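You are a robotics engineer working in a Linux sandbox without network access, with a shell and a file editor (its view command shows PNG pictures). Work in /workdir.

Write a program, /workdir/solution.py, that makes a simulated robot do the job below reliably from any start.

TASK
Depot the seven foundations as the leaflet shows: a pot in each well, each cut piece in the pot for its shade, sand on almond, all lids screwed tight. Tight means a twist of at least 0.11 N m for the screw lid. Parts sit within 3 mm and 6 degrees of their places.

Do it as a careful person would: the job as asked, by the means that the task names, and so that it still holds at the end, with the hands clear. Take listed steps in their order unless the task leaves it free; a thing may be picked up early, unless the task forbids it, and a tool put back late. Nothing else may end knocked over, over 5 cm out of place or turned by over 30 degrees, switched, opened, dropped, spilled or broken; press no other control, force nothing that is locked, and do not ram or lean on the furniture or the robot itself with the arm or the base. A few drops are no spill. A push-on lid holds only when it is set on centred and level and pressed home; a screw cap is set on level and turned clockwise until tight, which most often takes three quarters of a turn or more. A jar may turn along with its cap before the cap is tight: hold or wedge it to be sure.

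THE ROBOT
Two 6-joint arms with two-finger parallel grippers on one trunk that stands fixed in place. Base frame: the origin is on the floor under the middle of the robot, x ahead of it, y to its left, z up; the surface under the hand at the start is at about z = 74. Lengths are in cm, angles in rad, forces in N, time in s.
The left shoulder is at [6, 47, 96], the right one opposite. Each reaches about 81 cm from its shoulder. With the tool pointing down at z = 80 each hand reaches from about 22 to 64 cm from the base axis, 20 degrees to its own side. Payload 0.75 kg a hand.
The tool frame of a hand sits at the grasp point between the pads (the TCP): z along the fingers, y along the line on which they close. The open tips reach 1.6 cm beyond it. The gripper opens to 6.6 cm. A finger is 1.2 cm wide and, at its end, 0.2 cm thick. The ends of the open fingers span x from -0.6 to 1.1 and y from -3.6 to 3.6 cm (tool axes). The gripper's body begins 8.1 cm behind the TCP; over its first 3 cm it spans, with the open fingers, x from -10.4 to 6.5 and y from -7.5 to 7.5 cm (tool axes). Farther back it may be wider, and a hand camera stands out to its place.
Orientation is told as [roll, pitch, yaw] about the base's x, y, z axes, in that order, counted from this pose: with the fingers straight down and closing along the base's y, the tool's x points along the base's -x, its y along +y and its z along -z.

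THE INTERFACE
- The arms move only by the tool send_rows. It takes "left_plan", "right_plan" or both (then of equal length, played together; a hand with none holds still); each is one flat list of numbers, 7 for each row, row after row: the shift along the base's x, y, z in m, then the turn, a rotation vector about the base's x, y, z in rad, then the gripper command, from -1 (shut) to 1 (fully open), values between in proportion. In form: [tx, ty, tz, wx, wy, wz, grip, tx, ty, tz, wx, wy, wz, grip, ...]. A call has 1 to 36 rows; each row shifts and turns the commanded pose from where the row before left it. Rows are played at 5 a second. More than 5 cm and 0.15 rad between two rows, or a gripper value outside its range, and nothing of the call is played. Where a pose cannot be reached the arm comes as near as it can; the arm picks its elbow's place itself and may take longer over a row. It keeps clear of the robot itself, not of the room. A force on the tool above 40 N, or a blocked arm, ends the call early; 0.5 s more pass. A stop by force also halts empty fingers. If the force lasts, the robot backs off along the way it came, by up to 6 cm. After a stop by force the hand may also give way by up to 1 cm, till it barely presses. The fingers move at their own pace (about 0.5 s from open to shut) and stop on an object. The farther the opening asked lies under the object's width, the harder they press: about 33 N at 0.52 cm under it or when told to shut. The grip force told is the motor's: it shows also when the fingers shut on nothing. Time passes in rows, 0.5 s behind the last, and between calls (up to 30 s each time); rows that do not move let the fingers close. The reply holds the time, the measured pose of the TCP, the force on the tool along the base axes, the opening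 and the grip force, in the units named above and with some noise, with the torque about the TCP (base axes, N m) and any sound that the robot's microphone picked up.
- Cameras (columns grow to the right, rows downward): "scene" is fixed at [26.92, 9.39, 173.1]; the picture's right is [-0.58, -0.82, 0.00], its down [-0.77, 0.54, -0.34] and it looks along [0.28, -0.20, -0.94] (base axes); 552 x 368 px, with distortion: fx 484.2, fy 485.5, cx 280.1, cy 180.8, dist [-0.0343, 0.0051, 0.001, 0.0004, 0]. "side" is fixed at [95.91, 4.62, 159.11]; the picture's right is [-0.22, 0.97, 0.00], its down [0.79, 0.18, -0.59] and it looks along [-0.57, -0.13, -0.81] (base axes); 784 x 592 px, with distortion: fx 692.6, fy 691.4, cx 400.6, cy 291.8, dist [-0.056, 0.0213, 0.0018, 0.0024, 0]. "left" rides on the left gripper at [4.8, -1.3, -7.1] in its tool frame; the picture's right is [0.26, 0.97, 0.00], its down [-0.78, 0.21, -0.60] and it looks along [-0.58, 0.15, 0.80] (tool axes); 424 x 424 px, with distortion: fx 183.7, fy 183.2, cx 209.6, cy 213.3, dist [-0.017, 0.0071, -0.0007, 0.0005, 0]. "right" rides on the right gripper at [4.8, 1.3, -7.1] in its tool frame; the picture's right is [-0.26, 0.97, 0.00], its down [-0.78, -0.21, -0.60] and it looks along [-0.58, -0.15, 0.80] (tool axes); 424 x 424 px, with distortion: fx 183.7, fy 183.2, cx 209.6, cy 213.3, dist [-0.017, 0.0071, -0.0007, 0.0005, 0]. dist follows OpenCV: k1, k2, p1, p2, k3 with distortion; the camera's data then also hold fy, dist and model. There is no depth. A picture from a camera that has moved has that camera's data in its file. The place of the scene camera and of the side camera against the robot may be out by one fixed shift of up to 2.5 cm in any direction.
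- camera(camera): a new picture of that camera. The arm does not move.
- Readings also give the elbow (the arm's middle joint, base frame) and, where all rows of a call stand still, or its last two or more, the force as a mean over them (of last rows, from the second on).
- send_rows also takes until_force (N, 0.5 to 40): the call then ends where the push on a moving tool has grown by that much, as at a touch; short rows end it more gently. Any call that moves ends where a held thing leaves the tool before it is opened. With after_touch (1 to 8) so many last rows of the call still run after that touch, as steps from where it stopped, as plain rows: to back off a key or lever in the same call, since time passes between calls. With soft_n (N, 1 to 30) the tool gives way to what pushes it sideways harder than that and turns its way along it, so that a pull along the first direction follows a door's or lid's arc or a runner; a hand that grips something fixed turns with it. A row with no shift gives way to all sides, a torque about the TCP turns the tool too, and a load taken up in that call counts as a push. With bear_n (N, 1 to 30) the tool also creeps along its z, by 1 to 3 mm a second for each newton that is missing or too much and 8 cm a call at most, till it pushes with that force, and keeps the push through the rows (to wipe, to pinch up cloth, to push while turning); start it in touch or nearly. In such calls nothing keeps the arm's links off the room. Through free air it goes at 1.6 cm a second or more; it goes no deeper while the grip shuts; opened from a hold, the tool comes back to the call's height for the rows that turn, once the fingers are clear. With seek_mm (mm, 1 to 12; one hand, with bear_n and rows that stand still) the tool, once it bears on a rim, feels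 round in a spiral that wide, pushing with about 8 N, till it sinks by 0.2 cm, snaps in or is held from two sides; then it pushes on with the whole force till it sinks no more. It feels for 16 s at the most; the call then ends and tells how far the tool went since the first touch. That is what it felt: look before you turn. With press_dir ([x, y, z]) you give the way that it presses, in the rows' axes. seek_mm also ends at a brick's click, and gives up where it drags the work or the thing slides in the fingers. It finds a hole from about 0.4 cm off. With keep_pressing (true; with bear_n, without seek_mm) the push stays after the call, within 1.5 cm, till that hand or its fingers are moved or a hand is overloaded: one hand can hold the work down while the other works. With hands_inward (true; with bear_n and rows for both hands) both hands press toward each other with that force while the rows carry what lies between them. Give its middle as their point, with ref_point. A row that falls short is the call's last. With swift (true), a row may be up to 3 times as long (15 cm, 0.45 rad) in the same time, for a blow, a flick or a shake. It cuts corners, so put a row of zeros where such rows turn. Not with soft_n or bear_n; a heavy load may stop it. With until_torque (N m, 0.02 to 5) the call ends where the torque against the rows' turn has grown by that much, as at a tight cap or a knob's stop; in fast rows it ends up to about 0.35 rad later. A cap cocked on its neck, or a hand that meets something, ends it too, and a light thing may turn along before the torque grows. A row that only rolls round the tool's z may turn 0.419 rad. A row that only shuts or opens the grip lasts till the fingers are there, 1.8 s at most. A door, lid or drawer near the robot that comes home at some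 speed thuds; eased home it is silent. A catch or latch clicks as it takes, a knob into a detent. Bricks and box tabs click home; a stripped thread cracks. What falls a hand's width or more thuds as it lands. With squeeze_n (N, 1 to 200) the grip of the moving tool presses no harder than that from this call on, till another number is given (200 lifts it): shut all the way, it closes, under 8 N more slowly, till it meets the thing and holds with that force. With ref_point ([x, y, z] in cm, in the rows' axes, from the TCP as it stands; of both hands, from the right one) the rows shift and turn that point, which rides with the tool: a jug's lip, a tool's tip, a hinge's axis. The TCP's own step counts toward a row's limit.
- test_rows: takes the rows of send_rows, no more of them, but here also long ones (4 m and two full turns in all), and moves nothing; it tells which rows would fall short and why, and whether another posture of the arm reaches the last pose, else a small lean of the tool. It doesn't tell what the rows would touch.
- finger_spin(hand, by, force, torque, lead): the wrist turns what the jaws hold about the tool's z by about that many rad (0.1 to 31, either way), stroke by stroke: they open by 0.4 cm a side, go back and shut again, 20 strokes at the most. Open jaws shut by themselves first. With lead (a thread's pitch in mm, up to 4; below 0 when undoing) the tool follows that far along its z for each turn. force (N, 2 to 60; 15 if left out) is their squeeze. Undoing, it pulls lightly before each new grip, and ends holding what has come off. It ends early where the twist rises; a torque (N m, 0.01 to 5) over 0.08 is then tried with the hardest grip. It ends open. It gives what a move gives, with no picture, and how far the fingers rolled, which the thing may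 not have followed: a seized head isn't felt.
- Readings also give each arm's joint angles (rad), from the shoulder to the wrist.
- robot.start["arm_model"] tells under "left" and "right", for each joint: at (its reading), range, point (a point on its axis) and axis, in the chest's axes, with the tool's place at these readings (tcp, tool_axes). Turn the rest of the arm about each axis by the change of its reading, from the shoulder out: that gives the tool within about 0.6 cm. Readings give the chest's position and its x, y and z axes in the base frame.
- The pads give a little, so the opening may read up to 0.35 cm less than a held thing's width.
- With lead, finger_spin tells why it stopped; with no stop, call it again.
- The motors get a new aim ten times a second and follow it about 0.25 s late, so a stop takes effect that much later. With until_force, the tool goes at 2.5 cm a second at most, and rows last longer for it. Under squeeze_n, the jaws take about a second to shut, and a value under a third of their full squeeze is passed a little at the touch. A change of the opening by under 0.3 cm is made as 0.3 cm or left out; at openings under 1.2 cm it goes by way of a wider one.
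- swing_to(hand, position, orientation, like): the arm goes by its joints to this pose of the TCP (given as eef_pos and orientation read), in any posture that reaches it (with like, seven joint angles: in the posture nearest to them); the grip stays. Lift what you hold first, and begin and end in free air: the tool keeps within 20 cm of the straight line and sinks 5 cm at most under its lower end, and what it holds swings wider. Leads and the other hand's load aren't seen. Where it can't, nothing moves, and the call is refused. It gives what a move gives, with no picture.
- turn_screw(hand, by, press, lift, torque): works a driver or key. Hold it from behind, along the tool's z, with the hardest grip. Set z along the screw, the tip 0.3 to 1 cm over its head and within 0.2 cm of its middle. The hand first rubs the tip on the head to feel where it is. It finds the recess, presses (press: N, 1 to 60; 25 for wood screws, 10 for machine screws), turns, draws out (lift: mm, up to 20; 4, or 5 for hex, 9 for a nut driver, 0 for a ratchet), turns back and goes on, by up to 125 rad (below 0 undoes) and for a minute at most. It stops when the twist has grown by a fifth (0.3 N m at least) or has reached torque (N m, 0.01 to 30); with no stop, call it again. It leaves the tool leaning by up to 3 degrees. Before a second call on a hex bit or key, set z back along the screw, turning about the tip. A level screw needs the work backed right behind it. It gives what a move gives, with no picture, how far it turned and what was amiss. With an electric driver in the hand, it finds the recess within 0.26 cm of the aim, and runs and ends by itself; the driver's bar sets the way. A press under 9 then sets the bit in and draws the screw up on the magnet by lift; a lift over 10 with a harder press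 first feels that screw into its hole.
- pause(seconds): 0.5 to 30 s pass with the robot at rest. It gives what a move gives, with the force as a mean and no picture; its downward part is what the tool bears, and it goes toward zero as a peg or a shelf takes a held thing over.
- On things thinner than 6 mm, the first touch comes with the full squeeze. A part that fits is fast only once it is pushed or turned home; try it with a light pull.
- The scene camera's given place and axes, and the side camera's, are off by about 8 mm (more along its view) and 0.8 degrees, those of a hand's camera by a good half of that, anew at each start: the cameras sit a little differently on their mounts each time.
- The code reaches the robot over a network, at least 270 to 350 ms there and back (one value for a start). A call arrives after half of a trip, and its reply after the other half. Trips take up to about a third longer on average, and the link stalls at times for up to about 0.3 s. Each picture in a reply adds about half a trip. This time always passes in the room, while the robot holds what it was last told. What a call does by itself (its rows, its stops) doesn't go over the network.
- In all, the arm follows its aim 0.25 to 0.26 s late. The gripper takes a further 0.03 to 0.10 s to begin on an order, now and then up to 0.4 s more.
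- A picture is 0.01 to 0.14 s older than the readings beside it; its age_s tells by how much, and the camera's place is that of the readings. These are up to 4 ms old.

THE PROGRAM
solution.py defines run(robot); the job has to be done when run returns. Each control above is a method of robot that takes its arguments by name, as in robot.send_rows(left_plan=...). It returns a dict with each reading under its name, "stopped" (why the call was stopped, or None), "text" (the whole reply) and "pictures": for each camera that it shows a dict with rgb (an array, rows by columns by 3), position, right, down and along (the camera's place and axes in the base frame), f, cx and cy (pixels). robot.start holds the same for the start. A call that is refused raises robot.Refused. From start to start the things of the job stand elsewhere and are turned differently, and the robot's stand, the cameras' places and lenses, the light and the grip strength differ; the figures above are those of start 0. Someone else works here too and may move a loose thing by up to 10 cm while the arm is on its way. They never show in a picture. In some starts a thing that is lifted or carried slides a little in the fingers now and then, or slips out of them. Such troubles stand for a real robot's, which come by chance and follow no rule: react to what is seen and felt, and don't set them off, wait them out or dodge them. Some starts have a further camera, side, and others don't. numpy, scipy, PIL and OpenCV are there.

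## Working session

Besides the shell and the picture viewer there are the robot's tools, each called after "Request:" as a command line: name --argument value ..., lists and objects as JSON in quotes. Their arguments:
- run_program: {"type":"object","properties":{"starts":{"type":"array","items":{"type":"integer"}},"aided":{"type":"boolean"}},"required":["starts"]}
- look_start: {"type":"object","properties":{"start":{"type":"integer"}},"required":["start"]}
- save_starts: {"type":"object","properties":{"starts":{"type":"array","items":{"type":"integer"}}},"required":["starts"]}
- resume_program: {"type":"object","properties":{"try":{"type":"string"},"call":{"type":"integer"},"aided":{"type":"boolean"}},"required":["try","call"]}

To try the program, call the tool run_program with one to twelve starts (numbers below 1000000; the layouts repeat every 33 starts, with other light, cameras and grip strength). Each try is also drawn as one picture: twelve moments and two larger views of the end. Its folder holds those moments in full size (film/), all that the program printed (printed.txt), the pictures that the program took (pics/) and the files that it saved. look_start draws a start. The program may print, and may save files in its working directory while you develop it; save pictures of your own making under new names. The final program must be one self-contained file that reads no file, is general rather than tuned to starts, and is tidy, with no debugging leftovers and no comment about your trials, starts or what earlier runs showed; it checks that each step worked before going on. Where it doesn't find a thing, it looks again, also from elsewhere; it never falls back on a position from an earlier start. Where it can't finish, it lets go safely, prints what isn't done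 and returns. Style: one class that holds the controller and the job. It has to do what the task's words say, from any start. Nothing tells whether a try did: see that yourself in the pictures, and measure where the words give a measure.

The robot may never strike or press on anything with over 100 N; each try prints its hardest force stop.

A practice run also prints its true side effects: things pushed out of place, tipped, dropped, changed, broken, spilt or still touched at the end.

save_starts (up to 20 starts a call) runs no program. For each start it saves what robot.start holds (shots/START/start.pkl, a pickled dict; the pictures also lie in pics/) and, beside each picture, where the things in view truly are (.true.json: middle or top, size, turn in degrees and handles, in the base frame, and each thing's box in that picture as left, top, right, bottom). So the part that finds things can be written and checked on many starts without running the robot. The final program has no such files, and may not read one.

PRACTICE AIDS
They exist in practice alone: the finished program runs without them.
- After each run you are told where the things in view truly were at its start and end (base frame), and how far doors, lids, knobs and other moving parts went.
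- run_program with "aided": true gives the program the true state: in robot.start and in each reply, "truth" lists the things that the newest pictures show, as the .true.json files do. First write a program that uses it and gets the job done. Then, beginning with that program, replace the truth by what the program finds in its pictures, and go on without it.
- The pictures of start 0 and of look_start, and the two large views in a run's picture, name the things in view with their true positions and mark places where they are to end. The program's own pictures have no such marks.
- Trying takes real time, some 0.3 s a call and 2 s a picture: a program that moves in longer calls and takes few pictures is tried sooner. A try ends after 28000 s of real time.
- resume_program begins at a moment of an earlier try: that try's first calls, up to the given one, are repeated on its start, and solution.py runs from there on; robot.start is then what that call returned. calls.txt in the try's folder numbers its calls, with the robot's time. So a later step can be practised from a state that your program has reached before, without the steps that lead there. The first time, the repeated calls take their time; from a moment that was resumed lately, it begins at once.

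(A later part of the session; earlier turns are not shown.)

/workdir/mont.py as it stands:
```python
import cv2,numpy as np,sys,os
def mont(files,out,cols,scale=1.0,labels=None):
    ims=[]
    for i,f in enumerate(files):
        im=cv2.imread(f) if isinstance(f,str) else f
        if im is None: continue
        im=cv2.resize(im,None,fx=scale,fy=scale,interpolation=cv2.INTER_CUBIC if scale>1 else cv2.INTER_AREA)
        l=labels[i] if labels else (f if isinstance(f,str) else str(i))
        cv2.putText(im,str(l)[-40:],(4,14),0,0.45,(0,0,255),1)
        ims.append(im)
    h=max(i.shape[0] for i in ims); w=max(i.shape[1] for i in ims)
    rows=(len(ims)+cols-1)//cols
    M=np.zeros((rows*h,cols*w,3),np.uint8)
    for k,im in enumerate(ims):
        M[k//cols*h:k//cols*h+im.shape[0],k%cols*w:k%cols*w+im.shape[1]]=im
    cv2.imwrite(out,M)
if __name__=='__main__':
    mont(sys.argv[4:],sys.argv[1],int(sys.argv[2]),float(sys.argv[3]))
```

```bash
cd /workdir; sed -n 331,640p src/d_job.py; cat src/z_rec.py; cat e12.py; cat e22.py
```

```text
        """Fit the top of a piece that lies in its pot."""
        face = altered(kind, edges=partial(face_edges, kind.height))
        views = [tinted(view, kind) for view in views]
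        start = scan(views, face, [frame], square_of_shifts(0.42, step=0.06))
        return fit_edges(views, face.edges, frame, spread((0.3, 0.3, 0.02), 0.003), (2.5, 2, 1.5, 1.5), pivot, kind.least, kind.noise,
                         np.r_[(start - frame)[:3, 3], 0, 0, 0])

    def examine(self, arm, well):
        """Measure the pot's neck and the top piece in it from above and from both sides."""
        above, views, piece = self.tool(arm), [self.look(arm)], well.pieces[-1]
        back = -3 * turn(self.bearing(arm, above[:3, 3]) * Z) @ X
        for swing in np.array([5.5, -5.5]) / norm((above - arm.base)[:2, 3]):
            self.travel(arm, nudge(above, np.r_[back, swing * Z], arm.base[:3, 3]))
            views.append(self.look(arm))
        neck = self.find_neck(views, well.pose)
        well.pot.pose = pose((*neck.pose[:2, 3], well.pose[2, 3]))
        seat = shifted(well.pot.pose, (POT_FLOOR + sum(lower.kind.height for lower in well.pieces[:-1])) * Z)
        fit = self.find_face(views, piece.kind, seat)
        piece.pose = pose((*fit.pose[:2, 3], seat[2, 3]))
        print("   piece", piece.kind.name, round(fit.share, 2), fit.twist[:3], "pot", round(neck.share, 2), neck.twist[:3], self.offsets(well))  #DBG
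        for view in views: self.note("examine", view, piece.kind, piece.pose, well.pot.pose)  #DBG
        face = project(views[0], carry(piece.pose, PIECE_RIM[0] / 2 + piece.kind.height * Z))
        if np.median(warmth(sample(views[0].rgb, face))) < 15:
            raise Lost(well.pieces.pop())

    def slide(self, arm, well, shift):
        """Slide the pieces in a pot, with the shut fingertips resting lightly on their top."""
        piece = well.pieces[-1]
        ignore, top = [well.pot, *well.pieces], piece.pose[2, 3] + piece.kind.height
        stances = ((self.stance(arm, piece.kind, piece.pose, lean, 0, ignore, FIRM_REACH), lean) for lean in -UPRIGHT)
        yaw, lean = next((stance for stance in stances if stance[0] is not None), (None, None))
        if yaw is None:
            return
        fingers = hand_points(0) @ pointing(yaw, lean).T
        lowest = fingers[:, 2].min()
        inside = fingers[fingers[:, 2] < lowest + well.pose[2, 3] + POT_HEIGHT - top + 0.1]
        middle = (inside.min(0) + inside.max(0))[:2] / 2
        touch = pose((*(well.pot.pose[:2, 3] - middle - shift[:2] / 2), top - lowest), pointing(yaw, lean))
        arm.hold = inv(touch) @ pose((*well.pot.pose[:2, 3], top))
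        self.travel(arm, shifted(touch, 2.0 * Z), width=0)
        self.look(arm)
        self.move(arm, shifted(touch, 1.1 * Z), step=0.7, hold=2)
        self.settle(arm, shifted(touch, 1.0 * Z), 0.06, 0.2, 0.03)
        self.move(arm, shifted(touch, 0.4 * Z), step=0.5, hold=2)
        pressed = self.joints(arm, shifted(touch, -0.2 * Z))
        self.move(arm, shifted(touch, -0.2 * Z), step=0.3, hold=1, free=False)
        goal = self.held_pose(arm)[:3, 3] + shift
        print("      touch", round(np.degrees(lean)), twist_between(touch, self.tool(arm))[:3], arm.reply[arm.name + "_ft_force"], "shift", shift)  #DBG
        for _ in range(10):
            miss = goal - self.held_pose(arm)[:3, 3]
            if miss @ shift < 0.04 * norm(shift):
                break
            pressed[3:5] += 0.6 * self.reach_step(arm, miss)[0]
            self.play(arm, [pressed], free=False)
        print("      slid", _, goal - self.held_pose(arm)[:3, 3], arm.reply[arm.name + "_ft_force"], "call", self.robot.n)  #DBG
        self.move(arm, shifted(self.tool(arm), 2.0 * Z), step=1.0, hold=2)

    def centre(self, arm, well):
        """From above a pot, check that its pieces lie in the middle, and slide them there if not."""
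        above, piece = self.tool(arm), well.pieces[-1]
        self.examine(arm, well)
        for _ in range(4):
            shift = np.mean([(well.pot.pose - each.pose)[:3, 3] for each in well.pieces], 0) * (1, 1, 0)
            if norm(shift) < CENTRED:
                break
            before = piece.pose
            self.slide(arm, well, shift)
            self.travel(arm, above, width=piece.kind.width + 0.7)
            self.examine(arm, well)
            for lower in well.pieces[:-1]:
                lower.pose = shifted(lower.pose, (piece.pose - before)[:3, 3])

    def place_piece(self, kind, well):
        """Lower the piece into the pot's neck as far as the fingers allow and release it there."""
        rim = well.pose[2, 3] + POT_HEIGHT
        plan = self.fetch(kind, shifted(well.pose, (POT_HEIGHT - 0.2) * Z), 0, [well.pot, *well.pieces])
        arm, piece = plan.arm, plan.thing
        self.bring(arm, shifted(plan.goal, 0.2 * Z), 1.6)
        for height in (0.7, 0.0):
            self.check_hold(arm)
            goal = pose((*well.pot.pose[:2, 3], rim), plan.goal[:3, :3])
            tool = goal @ inv(arm.hold)
            tool = shifted(tool, (rim + 0.25 + height - carry(tool, hand_points(kind.width))[:, 2].min()) * Z)
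            self.move(arm, tool, step=0.7, hold=2)
        n = self.robot.n  #DBG
        rest = self.ease(arm, (tool @ arm.hold)[:3, 3], 0.05, 0.15, 25)
        self.note("drop", self.hand_view(arm), kind, self.held_pose(arm), goal)  #DBG
        print("   at", twist_between(goal, self.held_pose(arm)), "tries", self.robot.n - n - 1, "call", self.robot.n)  #DBG
        self.let_go(arm, rest)
        piece.loose = False
        well.pieces.append(piece)
        self.centre(arm, well)
        return True

    # ------------------------------------------------------------ lids

    def find_lid(self, view, guess):
        """Fit a lid that sits on its pot."""
        fit = refine(view, LID, guess, spread((0.1, 0.1, 0.2), 0.03), 0.4)
        self.note("rest", view, LID, fit.pose, guess)  #DBG
        return fit

    def find_under(self, view, lid_pose, piece, pivot=None):
        """Fit the piece that shows through a lid's window."""
        window = hide(altered(view, hidden=0 * view.hidden), [carry(lid_pose, LID_WINDOW[0] * 0.9 + LID_HEIGHT * Z)], 0)
        fit = self.find_face([altered(view, hidden=1 - window.hidden)], piece.kind, piece.pose, pivot)
        print("   under", round(fit.share, 2), fit.matched, fit.twist[:2])  #DBG
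        return fit

    def sight_through_lid(self, arm, well):
        """Measure the held lid and, as a landmark, the piece under it."""
        view = self.check_hold(arm)
        fit = self.find_under(view, self.held_pose(arm), well.pieces[-1], self.tool(arm)[:3, 3])
        if fit.matched > 12 and norm(fit.twist[:2]) < 0.15:
            self.correct(arm, fit, slack=LANDMARK_SLACK)

    def hover(self, arm, well, top):
        """Centre the held lid and bring its skirt just over the neck.  Returns the joints at rest there, or None."""
        for _ in range(3):
            self.check_hold(arm)
            self.move(arm, shifted(top, 0.8 * Z) @ inv(arm.hold), step=0.7, hold=2)
            self.move(arm, shifted(top, 0.35 * Z) @ inv(arm.hold), step=0.7, hold=2)
            self.sight_through_lid(arm, well)
            n = self.robot.n  #DBG
            rest = self.ease(arm, top[:3, 3] - 0.14 * Z, 0.055, 0.11, 80, partial(self.sight_through_lid, arm, well))
            print("   hover", twist_between(top, self.held_pose(arm)), "tries", self.robot.n - n, "call", self.robot.n)  #DBG
            if rest is not None:
                return rest
            self.move(arm, shifted(top, 1.6 * Z) @ inv(arm.hold), hold=2)
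        return None

    def place_lid(self, well):
        """Let a lid settle on the thread by itself.  If that shifts the piece, take the lid off again."""
        rim, piece = shifted(well.pose, POT_HEIGHT * Z), well.pieces[-1]
        plan = self.fetch(LID, shifted(rim, -LID_START * Z), 1, [well.pot, *well.pieces])
        arm, lid = plan.arm, plan.thing
        top = pose((*well.pot.pose[:2, 3], rim[2, 3]), plan.goal[:3, :3])
        self.bring(arm, top, 1.6)
        rest = self.hover(arm, well, top)
        if rest is None:
            self.set_aside(plan)
            return False
        self.note("hover", self.hand_view(arm), LID, self.held_pose(arm), top)  #DBG
        self.let_go(arm, rest, 2.0)
        view, above = self.look(arm), self.tool(arm)
        fit = self.find_lid(view, shifted(top, -LID_START * Z))
        print("   rest", round(fit.score, 2), twist_between(top, fit.pose)[:5], self.offsets(well))  #DBG
        if fit.score < LID.clear:
            raise Lost(lid)
        lid.pose, lid.loose, well.lid = pose((*fit.pose[:2, 3], top[2, 3] - LID_START)), False, lid
        under = self.find_under(view, lid.pose, piece)
        well.set_ons += 1
        if well.set_ons > 3 or under.matched > 8 and norm((under.pose - lid.pose)[:2, 3]) < 0.21:
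            return True
        print("REDO", (under.pose - lid.pose)[:2, 3])  #DBG
        self.take_off(well)
        self.take_turn(arm)
        self.travel(arm, above, width=piece.kind.width + 0.7)
        self.centre(arm, well)
        return False

    def stroke_plan(self, well):
        """The arm, lean and half angle of the longest easy turning stroke on this well's lid."""
        options, ignore = [], [well.lid, well.pot, *well.pieces]
        for arm, lean in itertools.product(self.arms, np.radians(np.arange(0, 43, 3))):
            facing = self.bearing(arm, well.pose[:3, 3])
            for half in np.arange(0.3, 1.85, 0.15):
                ends = [well.lid.pose @ grip_pose(LID, facing + side * half, lean) for side in (1, -1)]
                if any(self.comfort(arm, end, LID.width + 1.2, ignore, FIRM_REACH) is None for end in ends):
                    break
                options.append(Record(arm=arm, thing=well.lid, lean=lean, half=half, facing=facing))
        return max(options, key=lambda option: np.log(option.half) - 3 * option.lean, default=None)

    def lid_grip(self, plan, yaw, height=0.0):
        return shifted(plan.thing.pose, height * Z) @ grip_pose(LID, plan.facing + yaw, plan.lean)

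    def grip_lid(self, plan, well, yaw):
        """From just above it, close the fingers on a lid that sits on its pot."""
        arm, lid = plan.arm, well.lid
        fit = self.find_lid(self.look(arm), lid.pose)
        print("      lid", round(fit.score, 2), twist_between(lid.pose, fit.pose)[:5], self.offsets(well))  #DBG
        if fit.score > LID.clear:
            lid.pose[:2, 3] = well.pose[:2, 3] + np.clip(fit.pose[:2, 3] - well.pose[:2, 3], -0.07, 0.07)
        self.move(arm, self.lid_grip(plan, yaw), hold=2)
        self.settle(arm, self.lid_grip(plan, yaw), 0.06, 0.12, 0.02)
        if not self.close(arm, LID):
            raise Lost(None)
        arm.hold = inv(self.tool(arm)) @ lid.pose
        arm.hold[1, 3] -= middle_of(LID, arm.hold)[1]
        arm.grasp = arm.hold

    @staticmethod
    def twist(arm):
        """The torque about the vertical, as the last joint feels it."""
        axis = forward(arm.q)[:3, 2]
        return abs(np.dot(arm.reply[arm.name + "_moment"], axis) / axis[2])

    def pull_off(self, arm, lid):
        """Twist a lid against its thread's start, which wedges the pot in its well, and pull.  Returns whether it came off."""
        for count in range(10):
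            target = nudge(lid.pose, np.r_[0.12 * count * Z, (0.2 + 0.04 * count) * Z])
            self.play(arm, [self.joints(arm, target @ inv(arm.hold))], hold=1, free=False)
            rise = self.held_pose(arm)[2, 3] - lid.pose[2, 3]
            print("      pull", count, round(rise, 2), round(self.twist(arm), 2), arm.reply[arm.name + "_ft_force"])  #DBG
            if count and self.twist(arm) < TIGHT:
                return True
            if rise > 0.45:
                break
        self.move(arm, shifted(self.tool(arm), -(rise + 0.2) * Z), step=0.5, hold=1, free=False)
        return False

    def take_off(self, well):
        """Undo a lid that has only been set on, and put it aside."""
        plan = self.stroke_plan(well)
        if not plan:
            return
        arm, lid = plan.arm, well.lid
        self.take_turn(arm)
        self.travel(arm, self.lid_grip(plan, -0.3, 1.6), width=LID.width + 1.2)
        self.grip_lid(plan, well, -0.3)
        undone = [nudge(lid.pose, part * np.r_[0.4 * Z, 0.6 * Z]) for part in np.linspace(0.1, 1, 10)]
        self.play(arm, [self.joints(arm, frame @ inv(arm.hold)) for frame in undone], hold=1, free=False)
        arm.held, lid.loose, well.lid = lid, True, None
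        self.set_aside(altered(plan, yaw=plan.facing - 0.3))

    def stroke(self, arm, well, angle):
        """Press the gripped lid down and turn it clockwise by the angle, in small steps near the thread's end.

        Returns the angle turned, which is less if the lid has become tight.
        """
        lid, turned = well.lid, 0.0
        while turned < angle - 0.05 and not well.tight:
            step = min(angle - turned, np.clip(FREE_TURN - well.turned, 0.15, 0.9))
            lid.pose[2, 3] = well.pose[2, 3] + POT_HEIGHT - min(LID_START + LID_PITCH * (well.turned + step) / (2 * np.pi), LID_END)
            axis = np.r_[well.pose[:2, 3], lid.pose[2, 3] - 0.3]
            yaws = -np.linspace(turned, turned + step, int(step / 0.12) + 3)[1:]
            self.play(arm, [self.joints(arm, pose(axis, turn(yaw * Z)) @ inv(arm.hold)) for yaw in yaws],
                      hold=1, free=False, until_torque=0.3)
            turned, well.turned = turned + step, well.turned + step
            well.twists.append(self.twist(arm))
            error = self.held_pose(arm)[:3, 3] - axis - 0.3 * Z
            print(f"      {well.turned:.2f}:{well.twists[-1]:.2f}", error, np.round(arm.reply[arm.name + "_ft_force"]), arm.width)  #DBG
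            if arm.reply["stopped"] or norm(error) > 0.5 or arm.width < LID.width - 0.4:
                well.tight = "torque" in (arm.reply["stopped"] or "") and well.turned > FREE_TURN
                break
            well.tight = well.twists[-1] > 2 * TIGHT or min(well.twists[-3:]) > 1.5 * TIGHT
        return turned

    def release(self, arm, well):
        """Let the pot stand free in its well before the fingers open, so that it does not jump."""
        goal = np.r_[well.pose[:2, 3], min(self.held_pose(arm)[2, 3], well.lid.pose[2, 3])]
        n = self.robot.n  #DBG
        rest = self.ease(arm, goal, 0.06, 0.1, 20)
        print("      release", self.robot.n - n, self.held_pose(arm)[:3, 3] - goal)  #DBG
        self.play(arm, [arm.q if rest is None else rest], width=LID.width + 1.2, hold=1, free=False, lead=False)

    def tighten(self, well):
        """Turn the lid, stroke by stroke, until the twist is well over that asked for."""
        plan = self.stroke_plan(well)
        if not plan:
            return False
        arm = plan.arm
        print("   strokes", arm.name, round(np.degrees(plan.lean)), round(plan.half, 2), "call", self.robot.n)  #DBG
        self.take_turn(arm)
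        self.travel(arm, self.lid_grip(plan, plan.half, 1.6), width=LID.width + 1.2)
        while True:
            self.grip_lid(plan, well, plan.half)
            yaw = plan.half - self.stroke(arm, well, 2 * plan.half)
            self.release(arm, well)
            if well.tight or well.turned > 2 * FREE_TURN:
                break
            yaws = np.linspace(yaw, plan.half, int((plan.half - yaw) / 0.14) + 2)
            self.play(arm, [self.joints(arm, self.lid_grip(plan, yaw, 0.3)) for yaw in yaws], hold=2)
        self.move(arm, shifted(self.tool(arm), 2.0 * Z), hold=2)
        self.travel(arm, self.lid_grip(plan, 0, 2.2))
        fit = self.find_lid(self.look(arm), well.lid.pose)
        gap = fit.pose[2, 3] - (well.pose[2, 3] + POT_HEIGHT - LID_END)
        print("   screwed", round(fit.score, 2), round(gap, 2), well.tight, self.offsets(well), "call", self.robot.n)  #DBG
        well.tight = well.tight and gap < 0.2
        return well.tight

    # ------------------------------------------------------------ the job

    def attempt(self, step, *arguments):
        """Do one step of the job, several times over if need be."""
        for _ in range(5):
            try:
                if step(*arguments):
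                    return True
            except Lost as lost:
                self.recover(*lost.args)
        return False

    def work(self):
        self.prepare()
        self.checkpoint("ready")  #DBG
        for well in reversed(self.wells):
            self.attempt(self.place_pot, well)
        self.checkpoint("pots")  #DBG
        for kind, well in zip(PIECES, self.wells + self.wells[-1:]):
            if well.pot:
                self.attempt(self.place_piece, kind, well)
        self.checkpoint("pieces")  #DBG
        for well in self.wells:
            if well.pieces and self.attempt(self.place_lid, well):
                self.checkpoint(f"lid{well.pose[1, 3]:.0f}")  #DBG
                self.attempt(self.tighten, well)
        for arm in self.arms:
            self.park(arm)
        print([(bool(well.pot), len(well.pieces), bool(well.lid), bool(well.tight)) for well in self.wells])  #DBG


import pickle, traceback, base64, zlib, copy
KINDS = {k.name: k for k in (POT, LID, *PIECES)}
class Rec:
    def __init__(s, robot):
        s.r = robot; s.start = robot.start; s.Refused = robot.Refused; s.log = []; s.n = 0; s.truth = robot.start.get('truth')
    def stat(s, *a): KEEP.setdefault('stat', []).append((s.n, *a))
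    def __getattr__(s, name):
        def call(**kw):
            out = getattr(s.r, name)(**kw); s.n += 1
            s.truth = out.get('truth') or s.truth
            if 'ound' in out.get('text', '') and name != 'camera': print('      SOUND', s.n, [l for l in out['text'].split('\n') if 'ound' in l])
            s.log.append((name, kw, {k: v for k, v in out.items() if k not in ('pictures', 'text')})); return out
        return call
KEEP = {'notes': [], 'ckpt': {}}
def _note(self, label, view, kind=None, frame=None, extra=None):
    small = altered(view, rgb=cv2.imencode('.png', np.clip(view.rgb / self.active.balance if label != 'survey' else view.rgb, 0, 255).round().astype(np.uint8))[1], grey=None, hidden=np.packbits(view.hidden), balance=self.active.balance if label != 'survey' else 1.0,
                    truth=self.robot.truth, tool=self.tool(self.active), arm=self.active.name, extra=extra, width=self.active.width)
    KEEP['notes'].append((label, small, kind and kind.name, frame, self.robot.n))
class _P(pickle.Pickler):
    def persistent_id(s, o): return next((n for n, k in KINDS.items() if o is k), None)
class _U(pickle.Unpickler):
    def persistent_load(s, n): return KINDS[n]
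def _checkpoint(self, label):
    import io; f = io.BytesIO(); _P(f).dump({k: v for k, v in vars(self).items() if k != 'robot'})
    KEEP['ckpt'][label] = (self.robot.n, f.getvalue()); print('== checkpoint', label, self.robot.n)
def _offsets(self, well):
    tr = self.robot.truth
    if not tr: return ''
    c = well.pose[:2, 3] - self.left.base[:2, 3] + self.left.shoulder[:2]; out = []
    pot = [t for t in tr if 'pot' in t['name'] and norm(np.array(t['centre'][:2]) - c) < 3]
    for p in well.pieces:
        pc = [t for t in tr if p.kind.name in t['name']]
        out.append('%d,%d' % tuple(np.round(10 * (np.array(pc[0]['centre'][:2]) - pot[0]['centre'][:2]))) + ('t%d' % pc[0]['tilt'] if pc[0]['tilt'] else '') if pc and pot else '-')
    return 'TRUE ' + '/'.join(out)
Depotter.offsets = _offsets
Depotter.note = _note; Depotter.checkpoint = _checkpoint
def restore(robot):
    import io; d = Depotter.__new__(Depotter); n, state = pickle.loads(zlib.decompress(base64.b64decode(STATE)))
    vars(d).update(_U(io.BytesIO(state)).load()); d.robot = robot; robot.n = n
    for w in d.wells: vars(w).setdefault("twists", [0.0]); vars(w).setdefault("set_ons", 0)
    return d
np.set_printoptions(precision=2, suppress=True, linewidth=200)
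def run(robot):
    rec = Rec(robot); KEEP['truth'] = rec.truth
    import io, contextlib; out = io.StringIO()
    try:
        with contextlib.redirect_stdout(out):
            try: main(rec, KEEP)
            except Exception: traceback.print_exc(file=out)
    finally:
        open('out.txt', 'w').write(out.getvalue()); print('\n'.join(out.getvalue().split('\n')[-TAIL:]))
        pickle.dump(rec.log, open('log.pkl', 'wb')); pickle.dump(KEEP, open('keep.pkl', 'wb'))


TAIL = 3
def main(robot, keep):
    Depotter(robot).work()


TAIL = 3
def main(robot, keep):
    d = restore(robot); rng = np.random.default_rng(1)
    for a in d.arms: d.read(a, robot.start)
    conds = list(itertools.product((0, 1), (4.4, 6.6), (-0.08, 0.08)))
    for wi in (2, 3, 4, 5):
        well = d.wells[wi]; rim, piece = shifted(well.pose, POT_HEIGHT * Z), well.pieces[-1]
        plan = d.fetch(LID, shifted(rim, -LID_START * Z), -1, [well.pot, *well.pieces]); arm, lid = plan.arm, plan.thing
        R = plan.goal[:3, :3]
        if d.joints(arm, pose(rim[:3, 3], turn(0.4 * Z) @ R) @ inv(arm.hold))[5] ** 2 > 2.9 ** 2: R = turn(-0.4 * Z) @ R
        for ci in rng.permutation(8):
            axis, width, z = conds[ci]
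            top = pose((*well.pot.pose[:2, 3], rim[2, 3]), R)
            d.bring(arm, top, 1.6); d.check_hold(arm)
            d.move(arm, shifted(top, 0.8 * Z) @ inv(arm.hold), step=0.7, hold=2); d.move(arm, shifted(top, 0.4 * Z) @ inv(arm.hold), step=0.7, hold=2)
            d.sight_through_lid(arm, well)
            close = d.tool(arm)[:3, 1]; u = close if axis else np.cross(Z, close); sign = rng.choice((-1, 1))
            rest = d.ease(arm, top[:3, 3] + (z - 0.04) * Z + sign * 0.06 * u, 0.035, 0.07, 50, partial(d.sight_through_lid, arm, well))
            e = twist_between(top, d.held_pose(arm)); d.note('hover', d.hand_view(arm), LID, d.held_pose(arm), top); t0 = d.offsets(well)
            grasp = arm.hold; arm.held = None
            d.play(arm, [arm.q if rest is None else rest], width=width, free=False, lead=False, **({'squeeze_n': 200} if width > 5 else {}))
            lg = d.held_pose(arm)[:3, 3] - top[:3, 3] - e[:3]
            d.move(arm, shifted(d.tool(arm), 1.5 * Z), width=4.9, hold=2)
            view = d.look(arm); fit = d.find_lid(view, shifted(top, -LID_START * Z)); lid.pose = pose((*fit.pose[:2, 3], top[2, 3] - LID_START), R)
            under = d.find_under(view, lid.pose, piece); after = (under.pose - lid.pose)[:2, 3]; moved = after - (piece.pose - well.pot.pose)[:2, 3]
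            print('RES', wi, 'axis', axis, 'w', width, 'est', (10 * np.array([e[:3] @ close, e[:3] @ np.cross(Z, close), e[2]])).round(1), 'lg', (lg * 10).round(1), 'moved', round(10 * norm(moved), 1), 'rest', (10 * (fit.pose - top)[:3, 3]).round(1), t0, d.offsets(well), robot.n)
            tool = lid.pose @ inv(grasp)
            d.move(arm, tool, hold=2); d.settle(arm, tool, 0.06, 0.12, 0.02); d.close(arm, LID)
            arm.hold = inv(d.tool(arm)) @ lid.pose; arm.hold[1, 3] -= middle_of(LID, arm.hold)[1]; arm.grasp = arm.hold
            d.move(arm, shifted(d.tool(arm), -0.2 * Z), hold=1, free=False)
            for _ in range(3):
                ok = d.pull_off(arm, lid)
                if ok: break
            if not ok: print('STUCK'); d.back_off(arm, 4); break
            arm.held = lid; d.move(arm, shifted(d.tool(arm), 1.5 * Z), hold=2)
            v = d.check_hold(arm); arm.grasp = arm.hold
            d.examine(arm, well) if 0 else None
            f = d.find_under(v, d.held_pose(arm), piece)
            well.pot.pose = pose((*np.clip(f.pose[:2, 3] - after, well.pose[:2, 3] - 0.07, well.pose[:2, 3] + 0.07), well.pose[2, 3])); piece.pose = pose((*(well.pot.pose[:2, 3] + after), piece.pose[2, 3]))
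        if arm.held: d.set_aside(plan); d.things = [t for t in d.things]; lid.loose = False
```

```bash
cd /workdir; cat t91.py; cat t101.py; ls runs | tail -20; cat dv.py; cat ed.py
```

```text
from t54 import *
import glob,re,os
for d in sorted(sum((glob.glob('runs/%s*'%r) for r in sys.argv[1:]),[])):
    run=os.path.basename(d)
    try: K=lk(run); org=org_of(K)
    except Exception as e: continue
    N=K['notes']
    for i,x in enumerate(N):
        if x[0]!='hover': continue
        top=x[1].extra; w=int(np.argmin(abs(WELL_Y-top[1,3]))); nxt=[y for y in N[i+1:i+4] if y[0]=='rest']; op=[y for y in N[i+1:i+3] if y[0]=='open']
        if not nxt: continue
        def st(tr):
            c=org[:2]+(0,WELL_Y[w]); g=lambda p:[np.array(t['centre'])-org-(0,WELL_Y[w],0) for t in tr if p in t['name'] and norm(np.array(t['centre'][:2])-c)<2]
            return g('pot'),g('lid'),g('piece')
        a,b=st(x[1].truth),st(nxt[0][1].truth)
        f=lambda v:' '.join('%3d'%k for k in np.round(v*10)) if v is not None else '   ?   '
        ok=lambda s:all(len(k) for k in s)
        if not(ok(a) and ok(b)): print(run[:12],w,'?'); continue
        est=(x[3]-top)[:3,3]; lg=(op[0][3]-x[3])[:3,3]
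        print(run[:12],w,x[1].arm[0],'est',(est*10).round(1),'potest',((top[:2,3]-(0,WELL_Y[w]))*10).round(1),'pot',f(a[0][0][:2]),'lid-pot',f((a[1][0]-a[0][0])-(0,0,1.75)),'lg',(lg*10).round(1),'| dpot',f((b[0][0]-a[0][0])[:2]),'dpc',f((b[2][-1]-a[2][-1])[:2]), 'n',x[4])
from t54 import *
import os
for d in sorted(sum((glob.glob(f'runs/{r}*') for r in sys.argv[1:]),[])):
    run=os.path.basename(d); K=lk(run); E={s[0]:s for s in K['stat'] if s[1]=='ease'}
    for x in K['notes']:
        if x[0]!='hover': continue
        n=x[4]-1; seq=[]
        while n in E or n-1 in E:
            if n in E: seq.append(E[n][3])
            n-=1
        S=np.array(seq[::-1])*10
        if len(S)>40: continue
        print(run[-3:],x[4],'z',' '.join('%d'%round(10*(-1.4-v)) for v in S[-16:,2]),'| lat',' '.join('%d'%round(10*v) for v in norm(S[-8:,:2],axis=1)))
026_start110
026_start111
026_start112
026_start113
026_start114
027_start34
028_start101
029_start104
029_start108
029_start110
029_start113
030_start104
031_start104
032_start115
032_start118
032_start121
032_start127
032_start131
032_start141
033_start141
import pickle,time,sys,glob
exec(open('/workdir/src/a_geo.py').read())
for _f in sorted(glob.glob('/workdir/src/[bcd]_*.py')): _src=globals().get('_src','')+open(_f).read()
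exec(_src)
from mont import mont
from tr import truth
np.set_printoptions(precision=2,suppress=True,linewidth=220)
def lk(run,name='keep'): return pickle.load(open(glob.glob(f'/workdir/runs/{run}*')[0]+f'/{name}.pkl','rb'))
def fullview(v):
    if v.rgb.ndim<3: v=altered(v,rgb=cv2.imdecode(v.rgb,1)*v.balance,hidden=np.unpackbits(v.hidden).reshape(424,424))
    rgb=v.rgb.astype(np.float32); return altered(v,rgb=rgb,grey=rgb.mean(2))
def crop(v,P,half=3.0,size=420,gain=1.0,marks=()):
    uv=project(v,np.array(P,float)); w=v.focal[0]*half/((P-v.pose[:3,3])@v.pose[:3,2]); sc=size/2/w
    M=np.array([[sc,0,size/2-uv[0]*sc],[0,sc,size/2-uv[1]*sc]]); im=cv2.warpAffine(v.rgb.astype(np.float32),M,(size,size),flags=cv2.INTER_CUBIC)
    if gain!=1: im=(im-np.median(im.reshape(-1,3),0))*gain+110
    im=np.clip(im,0,255).astype(np.uint8)
    for Q,col in marks:
        for u in (project(v,Q) if Q.shape[-1]==3 else Q): cv2.circle(im,tuple((M@np.r_[u,1]).round().astype(int).tolist()),1,col,-1)
    return im[...,::-1].copy()
def overlay(v,E,T=np.eye(4),sc=3,box=None,reach=2):
    im=cv2.resize(np.clip(v.rgb,0,255).astype(np.uint8),None,fx=sc,fy=sc,interpolation=cv2.INTER_CUBIC)
    pts,pix,nr,seen=edge_pixels(v,T,E); off,ok=find_steps(v.grey,pix,nr,reach,3)
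    for u,n,o,k in zip(pix,nr,off,ok):
        a=tuple(((u+.5)*sc-.5).round().astype(int).tolist())
        cv2.circle(im,a,1,(0,255,0) if k else (255,0,0),-1)
        if k: cv2.line(im,a,tuple(((u+n*o*6+.5)*sc-.5).round().astype(int).tolist()),(255,0,255),1)
    if box: im=im[box[1]*sc:box[3]*sc,box[0]*sc:box[2]*sc]
    return im[...,::-1].copy()
NAMES=['cocoa','chestnut','amber','toffee','honey','almond','sand']
def survey(s,run='012'):
    K=pickle.load(open(f'/workdir/runs/{run}_start{s}/keep.pkl','rb')); T=K['truth']
    org=np.mean([np.array(t['centre'])-(9.6,STICK_Y[NAMES.index(t['name'].split()[1])],0) for t in T if 'cut' in t['name']],0)*(1,1,0)
    for t in T: t['p']=np.array(t.get('centre',t.get('top')))-org
    K['org']=org; K['views']=[fullview(v) for v in K['left']+K['right']]
    return K
def state_of(run,label):
    import io
    KINDS={k.name:k for k in (POT,LID,*PIECES)}
    class U(pickle.Unpickler):
        def persistent_load(s,n): return KINDS[n]
    d=Depotter.__new__(Depotter); vars(d).update(U(io.BytesIO(lk(run)['ckpt'][label][1])).load()); return d
A,B,C,D=('src/a_geo.py','src/b_obj.py','src/c_ctl.py','src/d_job.py')
def sub(f,a,b):
    s=open(f).read(); assert s.count(a)==1,(f,s.count(a),a); open(f,'w').write(s.replace(a,b))
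def between(f,a,b,new):
    s=open(f).read(); i=s.index(a); j=s.index(b,i+1) if b else len(s); open(f,'w').write(s[:i]+new+s[j:])
```

```bash
cd /workdir; python t91.py 029 030 032 2>&1 | cut -c1-170; python t101.py 032 | cut -c1-170
```

```text
029_start104 0 ?
029_start104 1 ?
029_start104 2 ?
029_start104 3 r est [-0.2 -0.2 -0.5] potest [ 0.3 -0. ] pot   1   1 lid-pot   0   0  -2 lg [0.3 1.3 0.9] | dpot   0   0 dpc   0   1 n 1084
029_start104 4 r est [ 0.2 -0.3 -0.9] potest [0.3 0.5] pot   2   1 lid-pot   0   0  -2 lg [ 0.1  0.3 -0. ] | dpot   0   0 dpc   0   0 n 1183
029_start104 5 r est [ 0.  -0.1 -0.6] potest [0.4 0.2] pot   1   1 lid-pot   0   1   0 lg [-0.1 -0.1  0. ] | dpot   0   0 dpc   0   0 n 1242
029_start108 1 ?
029_start108 2 ?
029_start108 3 ?
029_start108 4 r est [ 0.1 -0.  -0.6] potest [0.4 0.4] pot   0   0 lid-pot   1   0  -1 lg [ 0.6 -0.3 -0.1] | dpot   0   0 dpc   0   0 n 861
029_start108 5 r est [ 0.1  0.1 -0.5] potest [-0.1  0.1] pot   0   1 lid-pot   0   1  -1 lg [ 0.1  0.  -0. ] | dpot   0   0 dpc   0   0 n 934
029_start110 0 ?
029_start110 1 r est [ 0.2 -0.1 -0.6] potest [0.1 0.1] pot   1   0 lid-pot   0   0  -1 lg [0.1 0.8 0.3] | dpot   0   0 dpc   0   0 n 537
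029_start110 2 ?
029_start110 3 r est [ 0.   0.1 -0.9] potest [0.5 0. ] pot   1   0 lid-pot   0   1  -2 lg [-0.3 -0.2 -0.2] | dpot   0   1 dpc   0   0 n 843
029_start110 4 ?
029_start110 5 r est [-0.1 -0.2 -0.6] potest [0.6 0.3] pot   1   1 lid-pot   0  -1  -1 lg [0.5 0.  0.5] | dpot   0   0 dpc   0   0 n 994
029_start113 0 ?
029_start113 1 ?
029_start113 2 ?
029_start113 3 r est [-0.3 -0.  -0.6] potest [ 0.3 -0. ] pot   1   0 lid-pot   0   1  -1 lg [ 0.1 -0.3  0.1] | dpot   0   0 dpc   0   0 n 792
029_start113 4 r est [-0.1  0.  -0.8] potest [ 0.2 -0.1] pot   1  -1 lid-pot   0   1  -1 lg [-0.1 -0.2 -0.2] | dpot   0   1 dpc  -1   1 n 870
029_start113 5 r est [-0.1 -0.  -0.6] potest [0.4 0.3] pot   1  -1 lid-pot   0   1   0 lg [-1.   0.3  0.4] | dpot   0   0 dpc   1   1 n 942
030_start104 0 ?
030_start104 1 ?
030_start104 2 ?
030_start104 3 ?
030_start104 4 ?
030_start104 5 ?
032_start115 0 ?
032_start115 1 r est [ 0.  -0.5 -0.3] potest [-0.4 -0.7] pot   0   1 lid-pot  -1  -1  -1 lg [-0.7 -0.5 -0.3] | dpot   0   0 dpc  -1   0 n 586
032_start115 1 r est [-0.4  0.2 -0.7] potest [0.6 0.2] pot   0   0 lid-pot   0   1  -1 lg [ 0.9 -0.1  0.5] | dpot   0   0 dpc   0   1 n 738
032_start115 2 ?
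032_start115 3 r est [-0.3 -0.3 -0.5] potest [0.7 0.1] pot   1   1 lid-pot  -1  -1   0 lg [-0.3  0.6  0. ] | dpot   0   0 dpc   0   0 n 1038
032_start115 4 r est [ 0.5  0.2 -0.4] potest [0.6 0.1] pot   1   1 lid-pot   0   0   0 lg [ 0.7 -0.1 -0.3] | dpot   0   0 dpc   0   0 n 1130
032_start115 5 ?
032_start118 0 l est [-0.3 -0.2 -0.4] potest [0.2 0. ] pot   0   1 lid-pot   0  -1   0 lg [-0.9  0.2 -0.4] | dpot   0   0 dpc  -1   0 n 432
032_start118 1 ?
032_start118 2 r est [-0.1 -0.4 -0.3] potest [-0.   0.2] pot   0   1 lid-pot   0   0  -1 lg [ 0.2 -0.3 -0. ] | dpot   0   0 dpc   0   0 n 645
032_start118 3 r est [ 0.3 -0.3 -1. ] potest [-0.2 -0.2] pot   0   0 lid-pot   0   0  -1 lg [-1.6  0.6 -0.2] | dpot   0   0 dpc   0   0 n 780
032_start118 4 ?
032_start118 5 ?
032_start118 5 ?
032_start121 1 ?
032_start121 2 ?
032_start121 3 r est [ 0.  -0.  -0.5] potest [-0.2 -0.8] pot   0   0 lid-pot   0  -1  -1 lg [-0.1 -0.5 -0.1] | dpot   0  -1 dpc   0   0 n 683
032_start121 4 r est [ 0.2  0.2 -1. ] potest [ 0.  -0.9] pot   0   1 lid-pot   0  -1  -2 lg [-0.6 -0.6 -0.4] | dpot   0  -1 dpc   0   0 n 782
032_start121 5 r est [ 0.   0.2 -0.4] potest [ 0.3 -0.6] pot   0  -1 lid-pot   0   0  -3 lg [-0.1 -0.5  0.1] | dpot   0   0 dpc  -1   1 n 859
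032_start121 5 r est [ 0.4  0.2 -0.4] potest [0.  0.6] pot   1   1 lid-pot   0   1  -1 lg [ 0.  -0.  -0.2] | dpot   0   0 dpc   0   0 n 928
032_start121 5 ?
032_start131 1 ?
032_start131 2 ?
032_start131 3 r est [-0.   0.3 -0.4] potest [0.4 0.3] pot   0   0 lid-pot   0   0  -1 lg [-1.  -1.2 -0.8] | dpot   0   0 dpc   0   0 n 791
032_start131 4 r est [-0.5 -0.1 -1.2] potest [-0.5 -0.1] pot  -1  -1 lid-pot   0   0  -1 lg [ 0.9  0.6 -0.1] | dpot   1   0 dpc   0   0 n 893
032_start131 5 r est [-0.2 -0.1 -2.1] potest [0.4 0.7] pot   0   1 lid-pot   0   0  -1 lg [-0.6  0.  -0.1] | dpot   0   0 dpc   0   0 n 972
032_start141 0 ?
032_start141 0 ?
032_start141 1 ?
032_start141 2 ?
032_start141 2 ?
032_start141 2 ?
032_start141 3 r est [-0.5 -0.2 -1.7] potest [0.5 0.3] pot   0  -2 lid-pot   0   1   0 lg [-0.1  0.6  0.2] | dpot   0   4 dpc  -3   1 n 1178
115 485 z 32 31 17 15 14 13 12 4 9 7 10 9 3 0 -3 -4 | lat 9 8 14 14 3 7 2 4
115 586 z 37 37 35 36 36 33 34 23 10 1 0 0 1 -2 -2 -3 | lat 5 6 6 5 1 1 3 5
115 738 z 21 20 15 11 5 -3 -4 -4 -3 7 6 3 -14 -16 -15 -7 | lat 18 2 3 2 7 10 9 4
115 884 z 12 10 -2 -1 1 0 -17 -17 -16 -15 -10 -8 -6 -2 -5 -6 | lat 13 12 13 13 13 12 8 4
115 1038 z 19 22 22 15 15 27 22 10 8 -3 -5 | lat 11 10 17 3 1 2 4 4
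115 1130 z 25 24 22 20 22 21 0 2 1 -1 -1 0 0 1 -7 -4 | lat 11 11 9 7 8 7 12 5
115 1191 z 33 31 31 24 23 -6 -11 | lat 3 7 5 9 8 17 4
118 432 z 22 22 20 19 6 -1 1 2 2 -4 | lat 5 8 13 18 13 11 1 4
118 539 z 13 -3 -4 7 5 4 -2 -2 -1 -2 -1 2 3 1 -2 -6 | lat 8 11 11 4 4 4 4 1
118 645 z 39 32 31 32 29 17 17 2 3 3 2 3 2 0 -2 -3 | lat 7 7 7 7 6 7 6 4
118 780 z 37 32 32 32 22 20 15 14 -2 -4 -2 -2 0 -2 -12 -10 | lat 8 13 11 6 5 6 8 4
118 883 z 15 13 15 15 15 15 11 13 11 10 8 4 -1 -3 | lat 6 6 6 7 6 7 2 2
118 961 z 33 29 30 30 26 24 23 21 18 14 13 10 9 4 -3 -4 | lat 14 11 10 5 5 3 7 5
118 1013 z 35 33 30 29 27 8 0 -1 -3 -5 -5 -3 -3 -2 -1 -3 | lat 5 7 10 10 9 7 2 5
121 415 z 0 -2 -4 -10 -9 -8 0 1 1 5 -5 -3 2 -3 0 -5 | lat 3 14 12 12 10 5 10 1
121 560 z 25 25 24 27 28 22 16 12 11 13 15 13 11 0 -1 -10 | lat 12 10 5 4 3 2 6 3
121 683 z 31 31 30 29 28 18 16 15 16 14 12 4 1 -1 -7 -5 | lat 7 6 3 1 5 6 8 1
121 782 z 29 28 28 28 28 24 23 18 14 16 9 8 0 -1 -9 -10 | lat 5 15 13 6 6 6 8 3
121 859 z 37 34 35 27 24 13 10 12 11 10 5 4 2 -1 -4 | lat 10 6 6 1 0 0 2 2
121 928 z 30 27 26 23 21 6 10 5 3 1 0 -1 -2 -4 | lat 7 4 1 1 0 0 6 5
121 1004 z 29 28 28 24 23 13 3 2 2 1 0 3 1 -1 -2 -4 | lat 11 11 5 4 4 4 4 4
131 547 z 1 -1 -3 -2 2 -5 -11 -3 -3 -3 -4 -10 -10 -5 -4 -7 | lat 14 13 12 9 9 7 10 5
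131 682 z -3 -3 0 1 1 1 10 -1 -1 4 2 -5 -5 -1 -3 -4 | lat 14 11 8 11 11 4 5 5
131 791 z 12 18 15 12 0 -1 1 1 0 0 5 12 10 8 7 -4 | lat 9 8 3 8 5 4 2 3
131 893 z -2 1 8 5 3 1 0 -16 -9 -12 -13 -14 -13 -13 -13 -12 | lat 13 7 8 8 8 6 6 5
131 972 z 25 26 25 25 24 22 4 21 14 12 10 -12 -10 -10 -10 -21 | lat 9 7 5 11 17 16 15 2
141 580 z 34 32 31 20 20 20 20 17 11 7 6 8 5 0 -1 -7 | lat 2 2 2 5 4 4 2 3
141 669 z 21 17 15 14 10 8 6 2 2 9 3 1 -7 -9 -9 -7 | lat 12 7 5 5 8 9 9 5
141 744 z 37 32 29 29 28 17 21 19 -18 -17 -16 -13 -12 | lat 8 14 13 12 11 9 6 1
141 833 z 40 41 28 27 25 25 25 22 20 -6 | lat 15 15 15 3 2 3 7 5
141 984 z -5 -7 -9 -10 -7 -7 -9 -10 -11 -12 -13 -13 -14 -14 -12 -17 | lat 10 10 9 9 7 7 14 3
141 1178 z 21 19 16 6 4 1 0 -19 -22 -21 -18 -18 -18 -16 -15 -17 | lat 18 17 7 7 6 6 10 5
```

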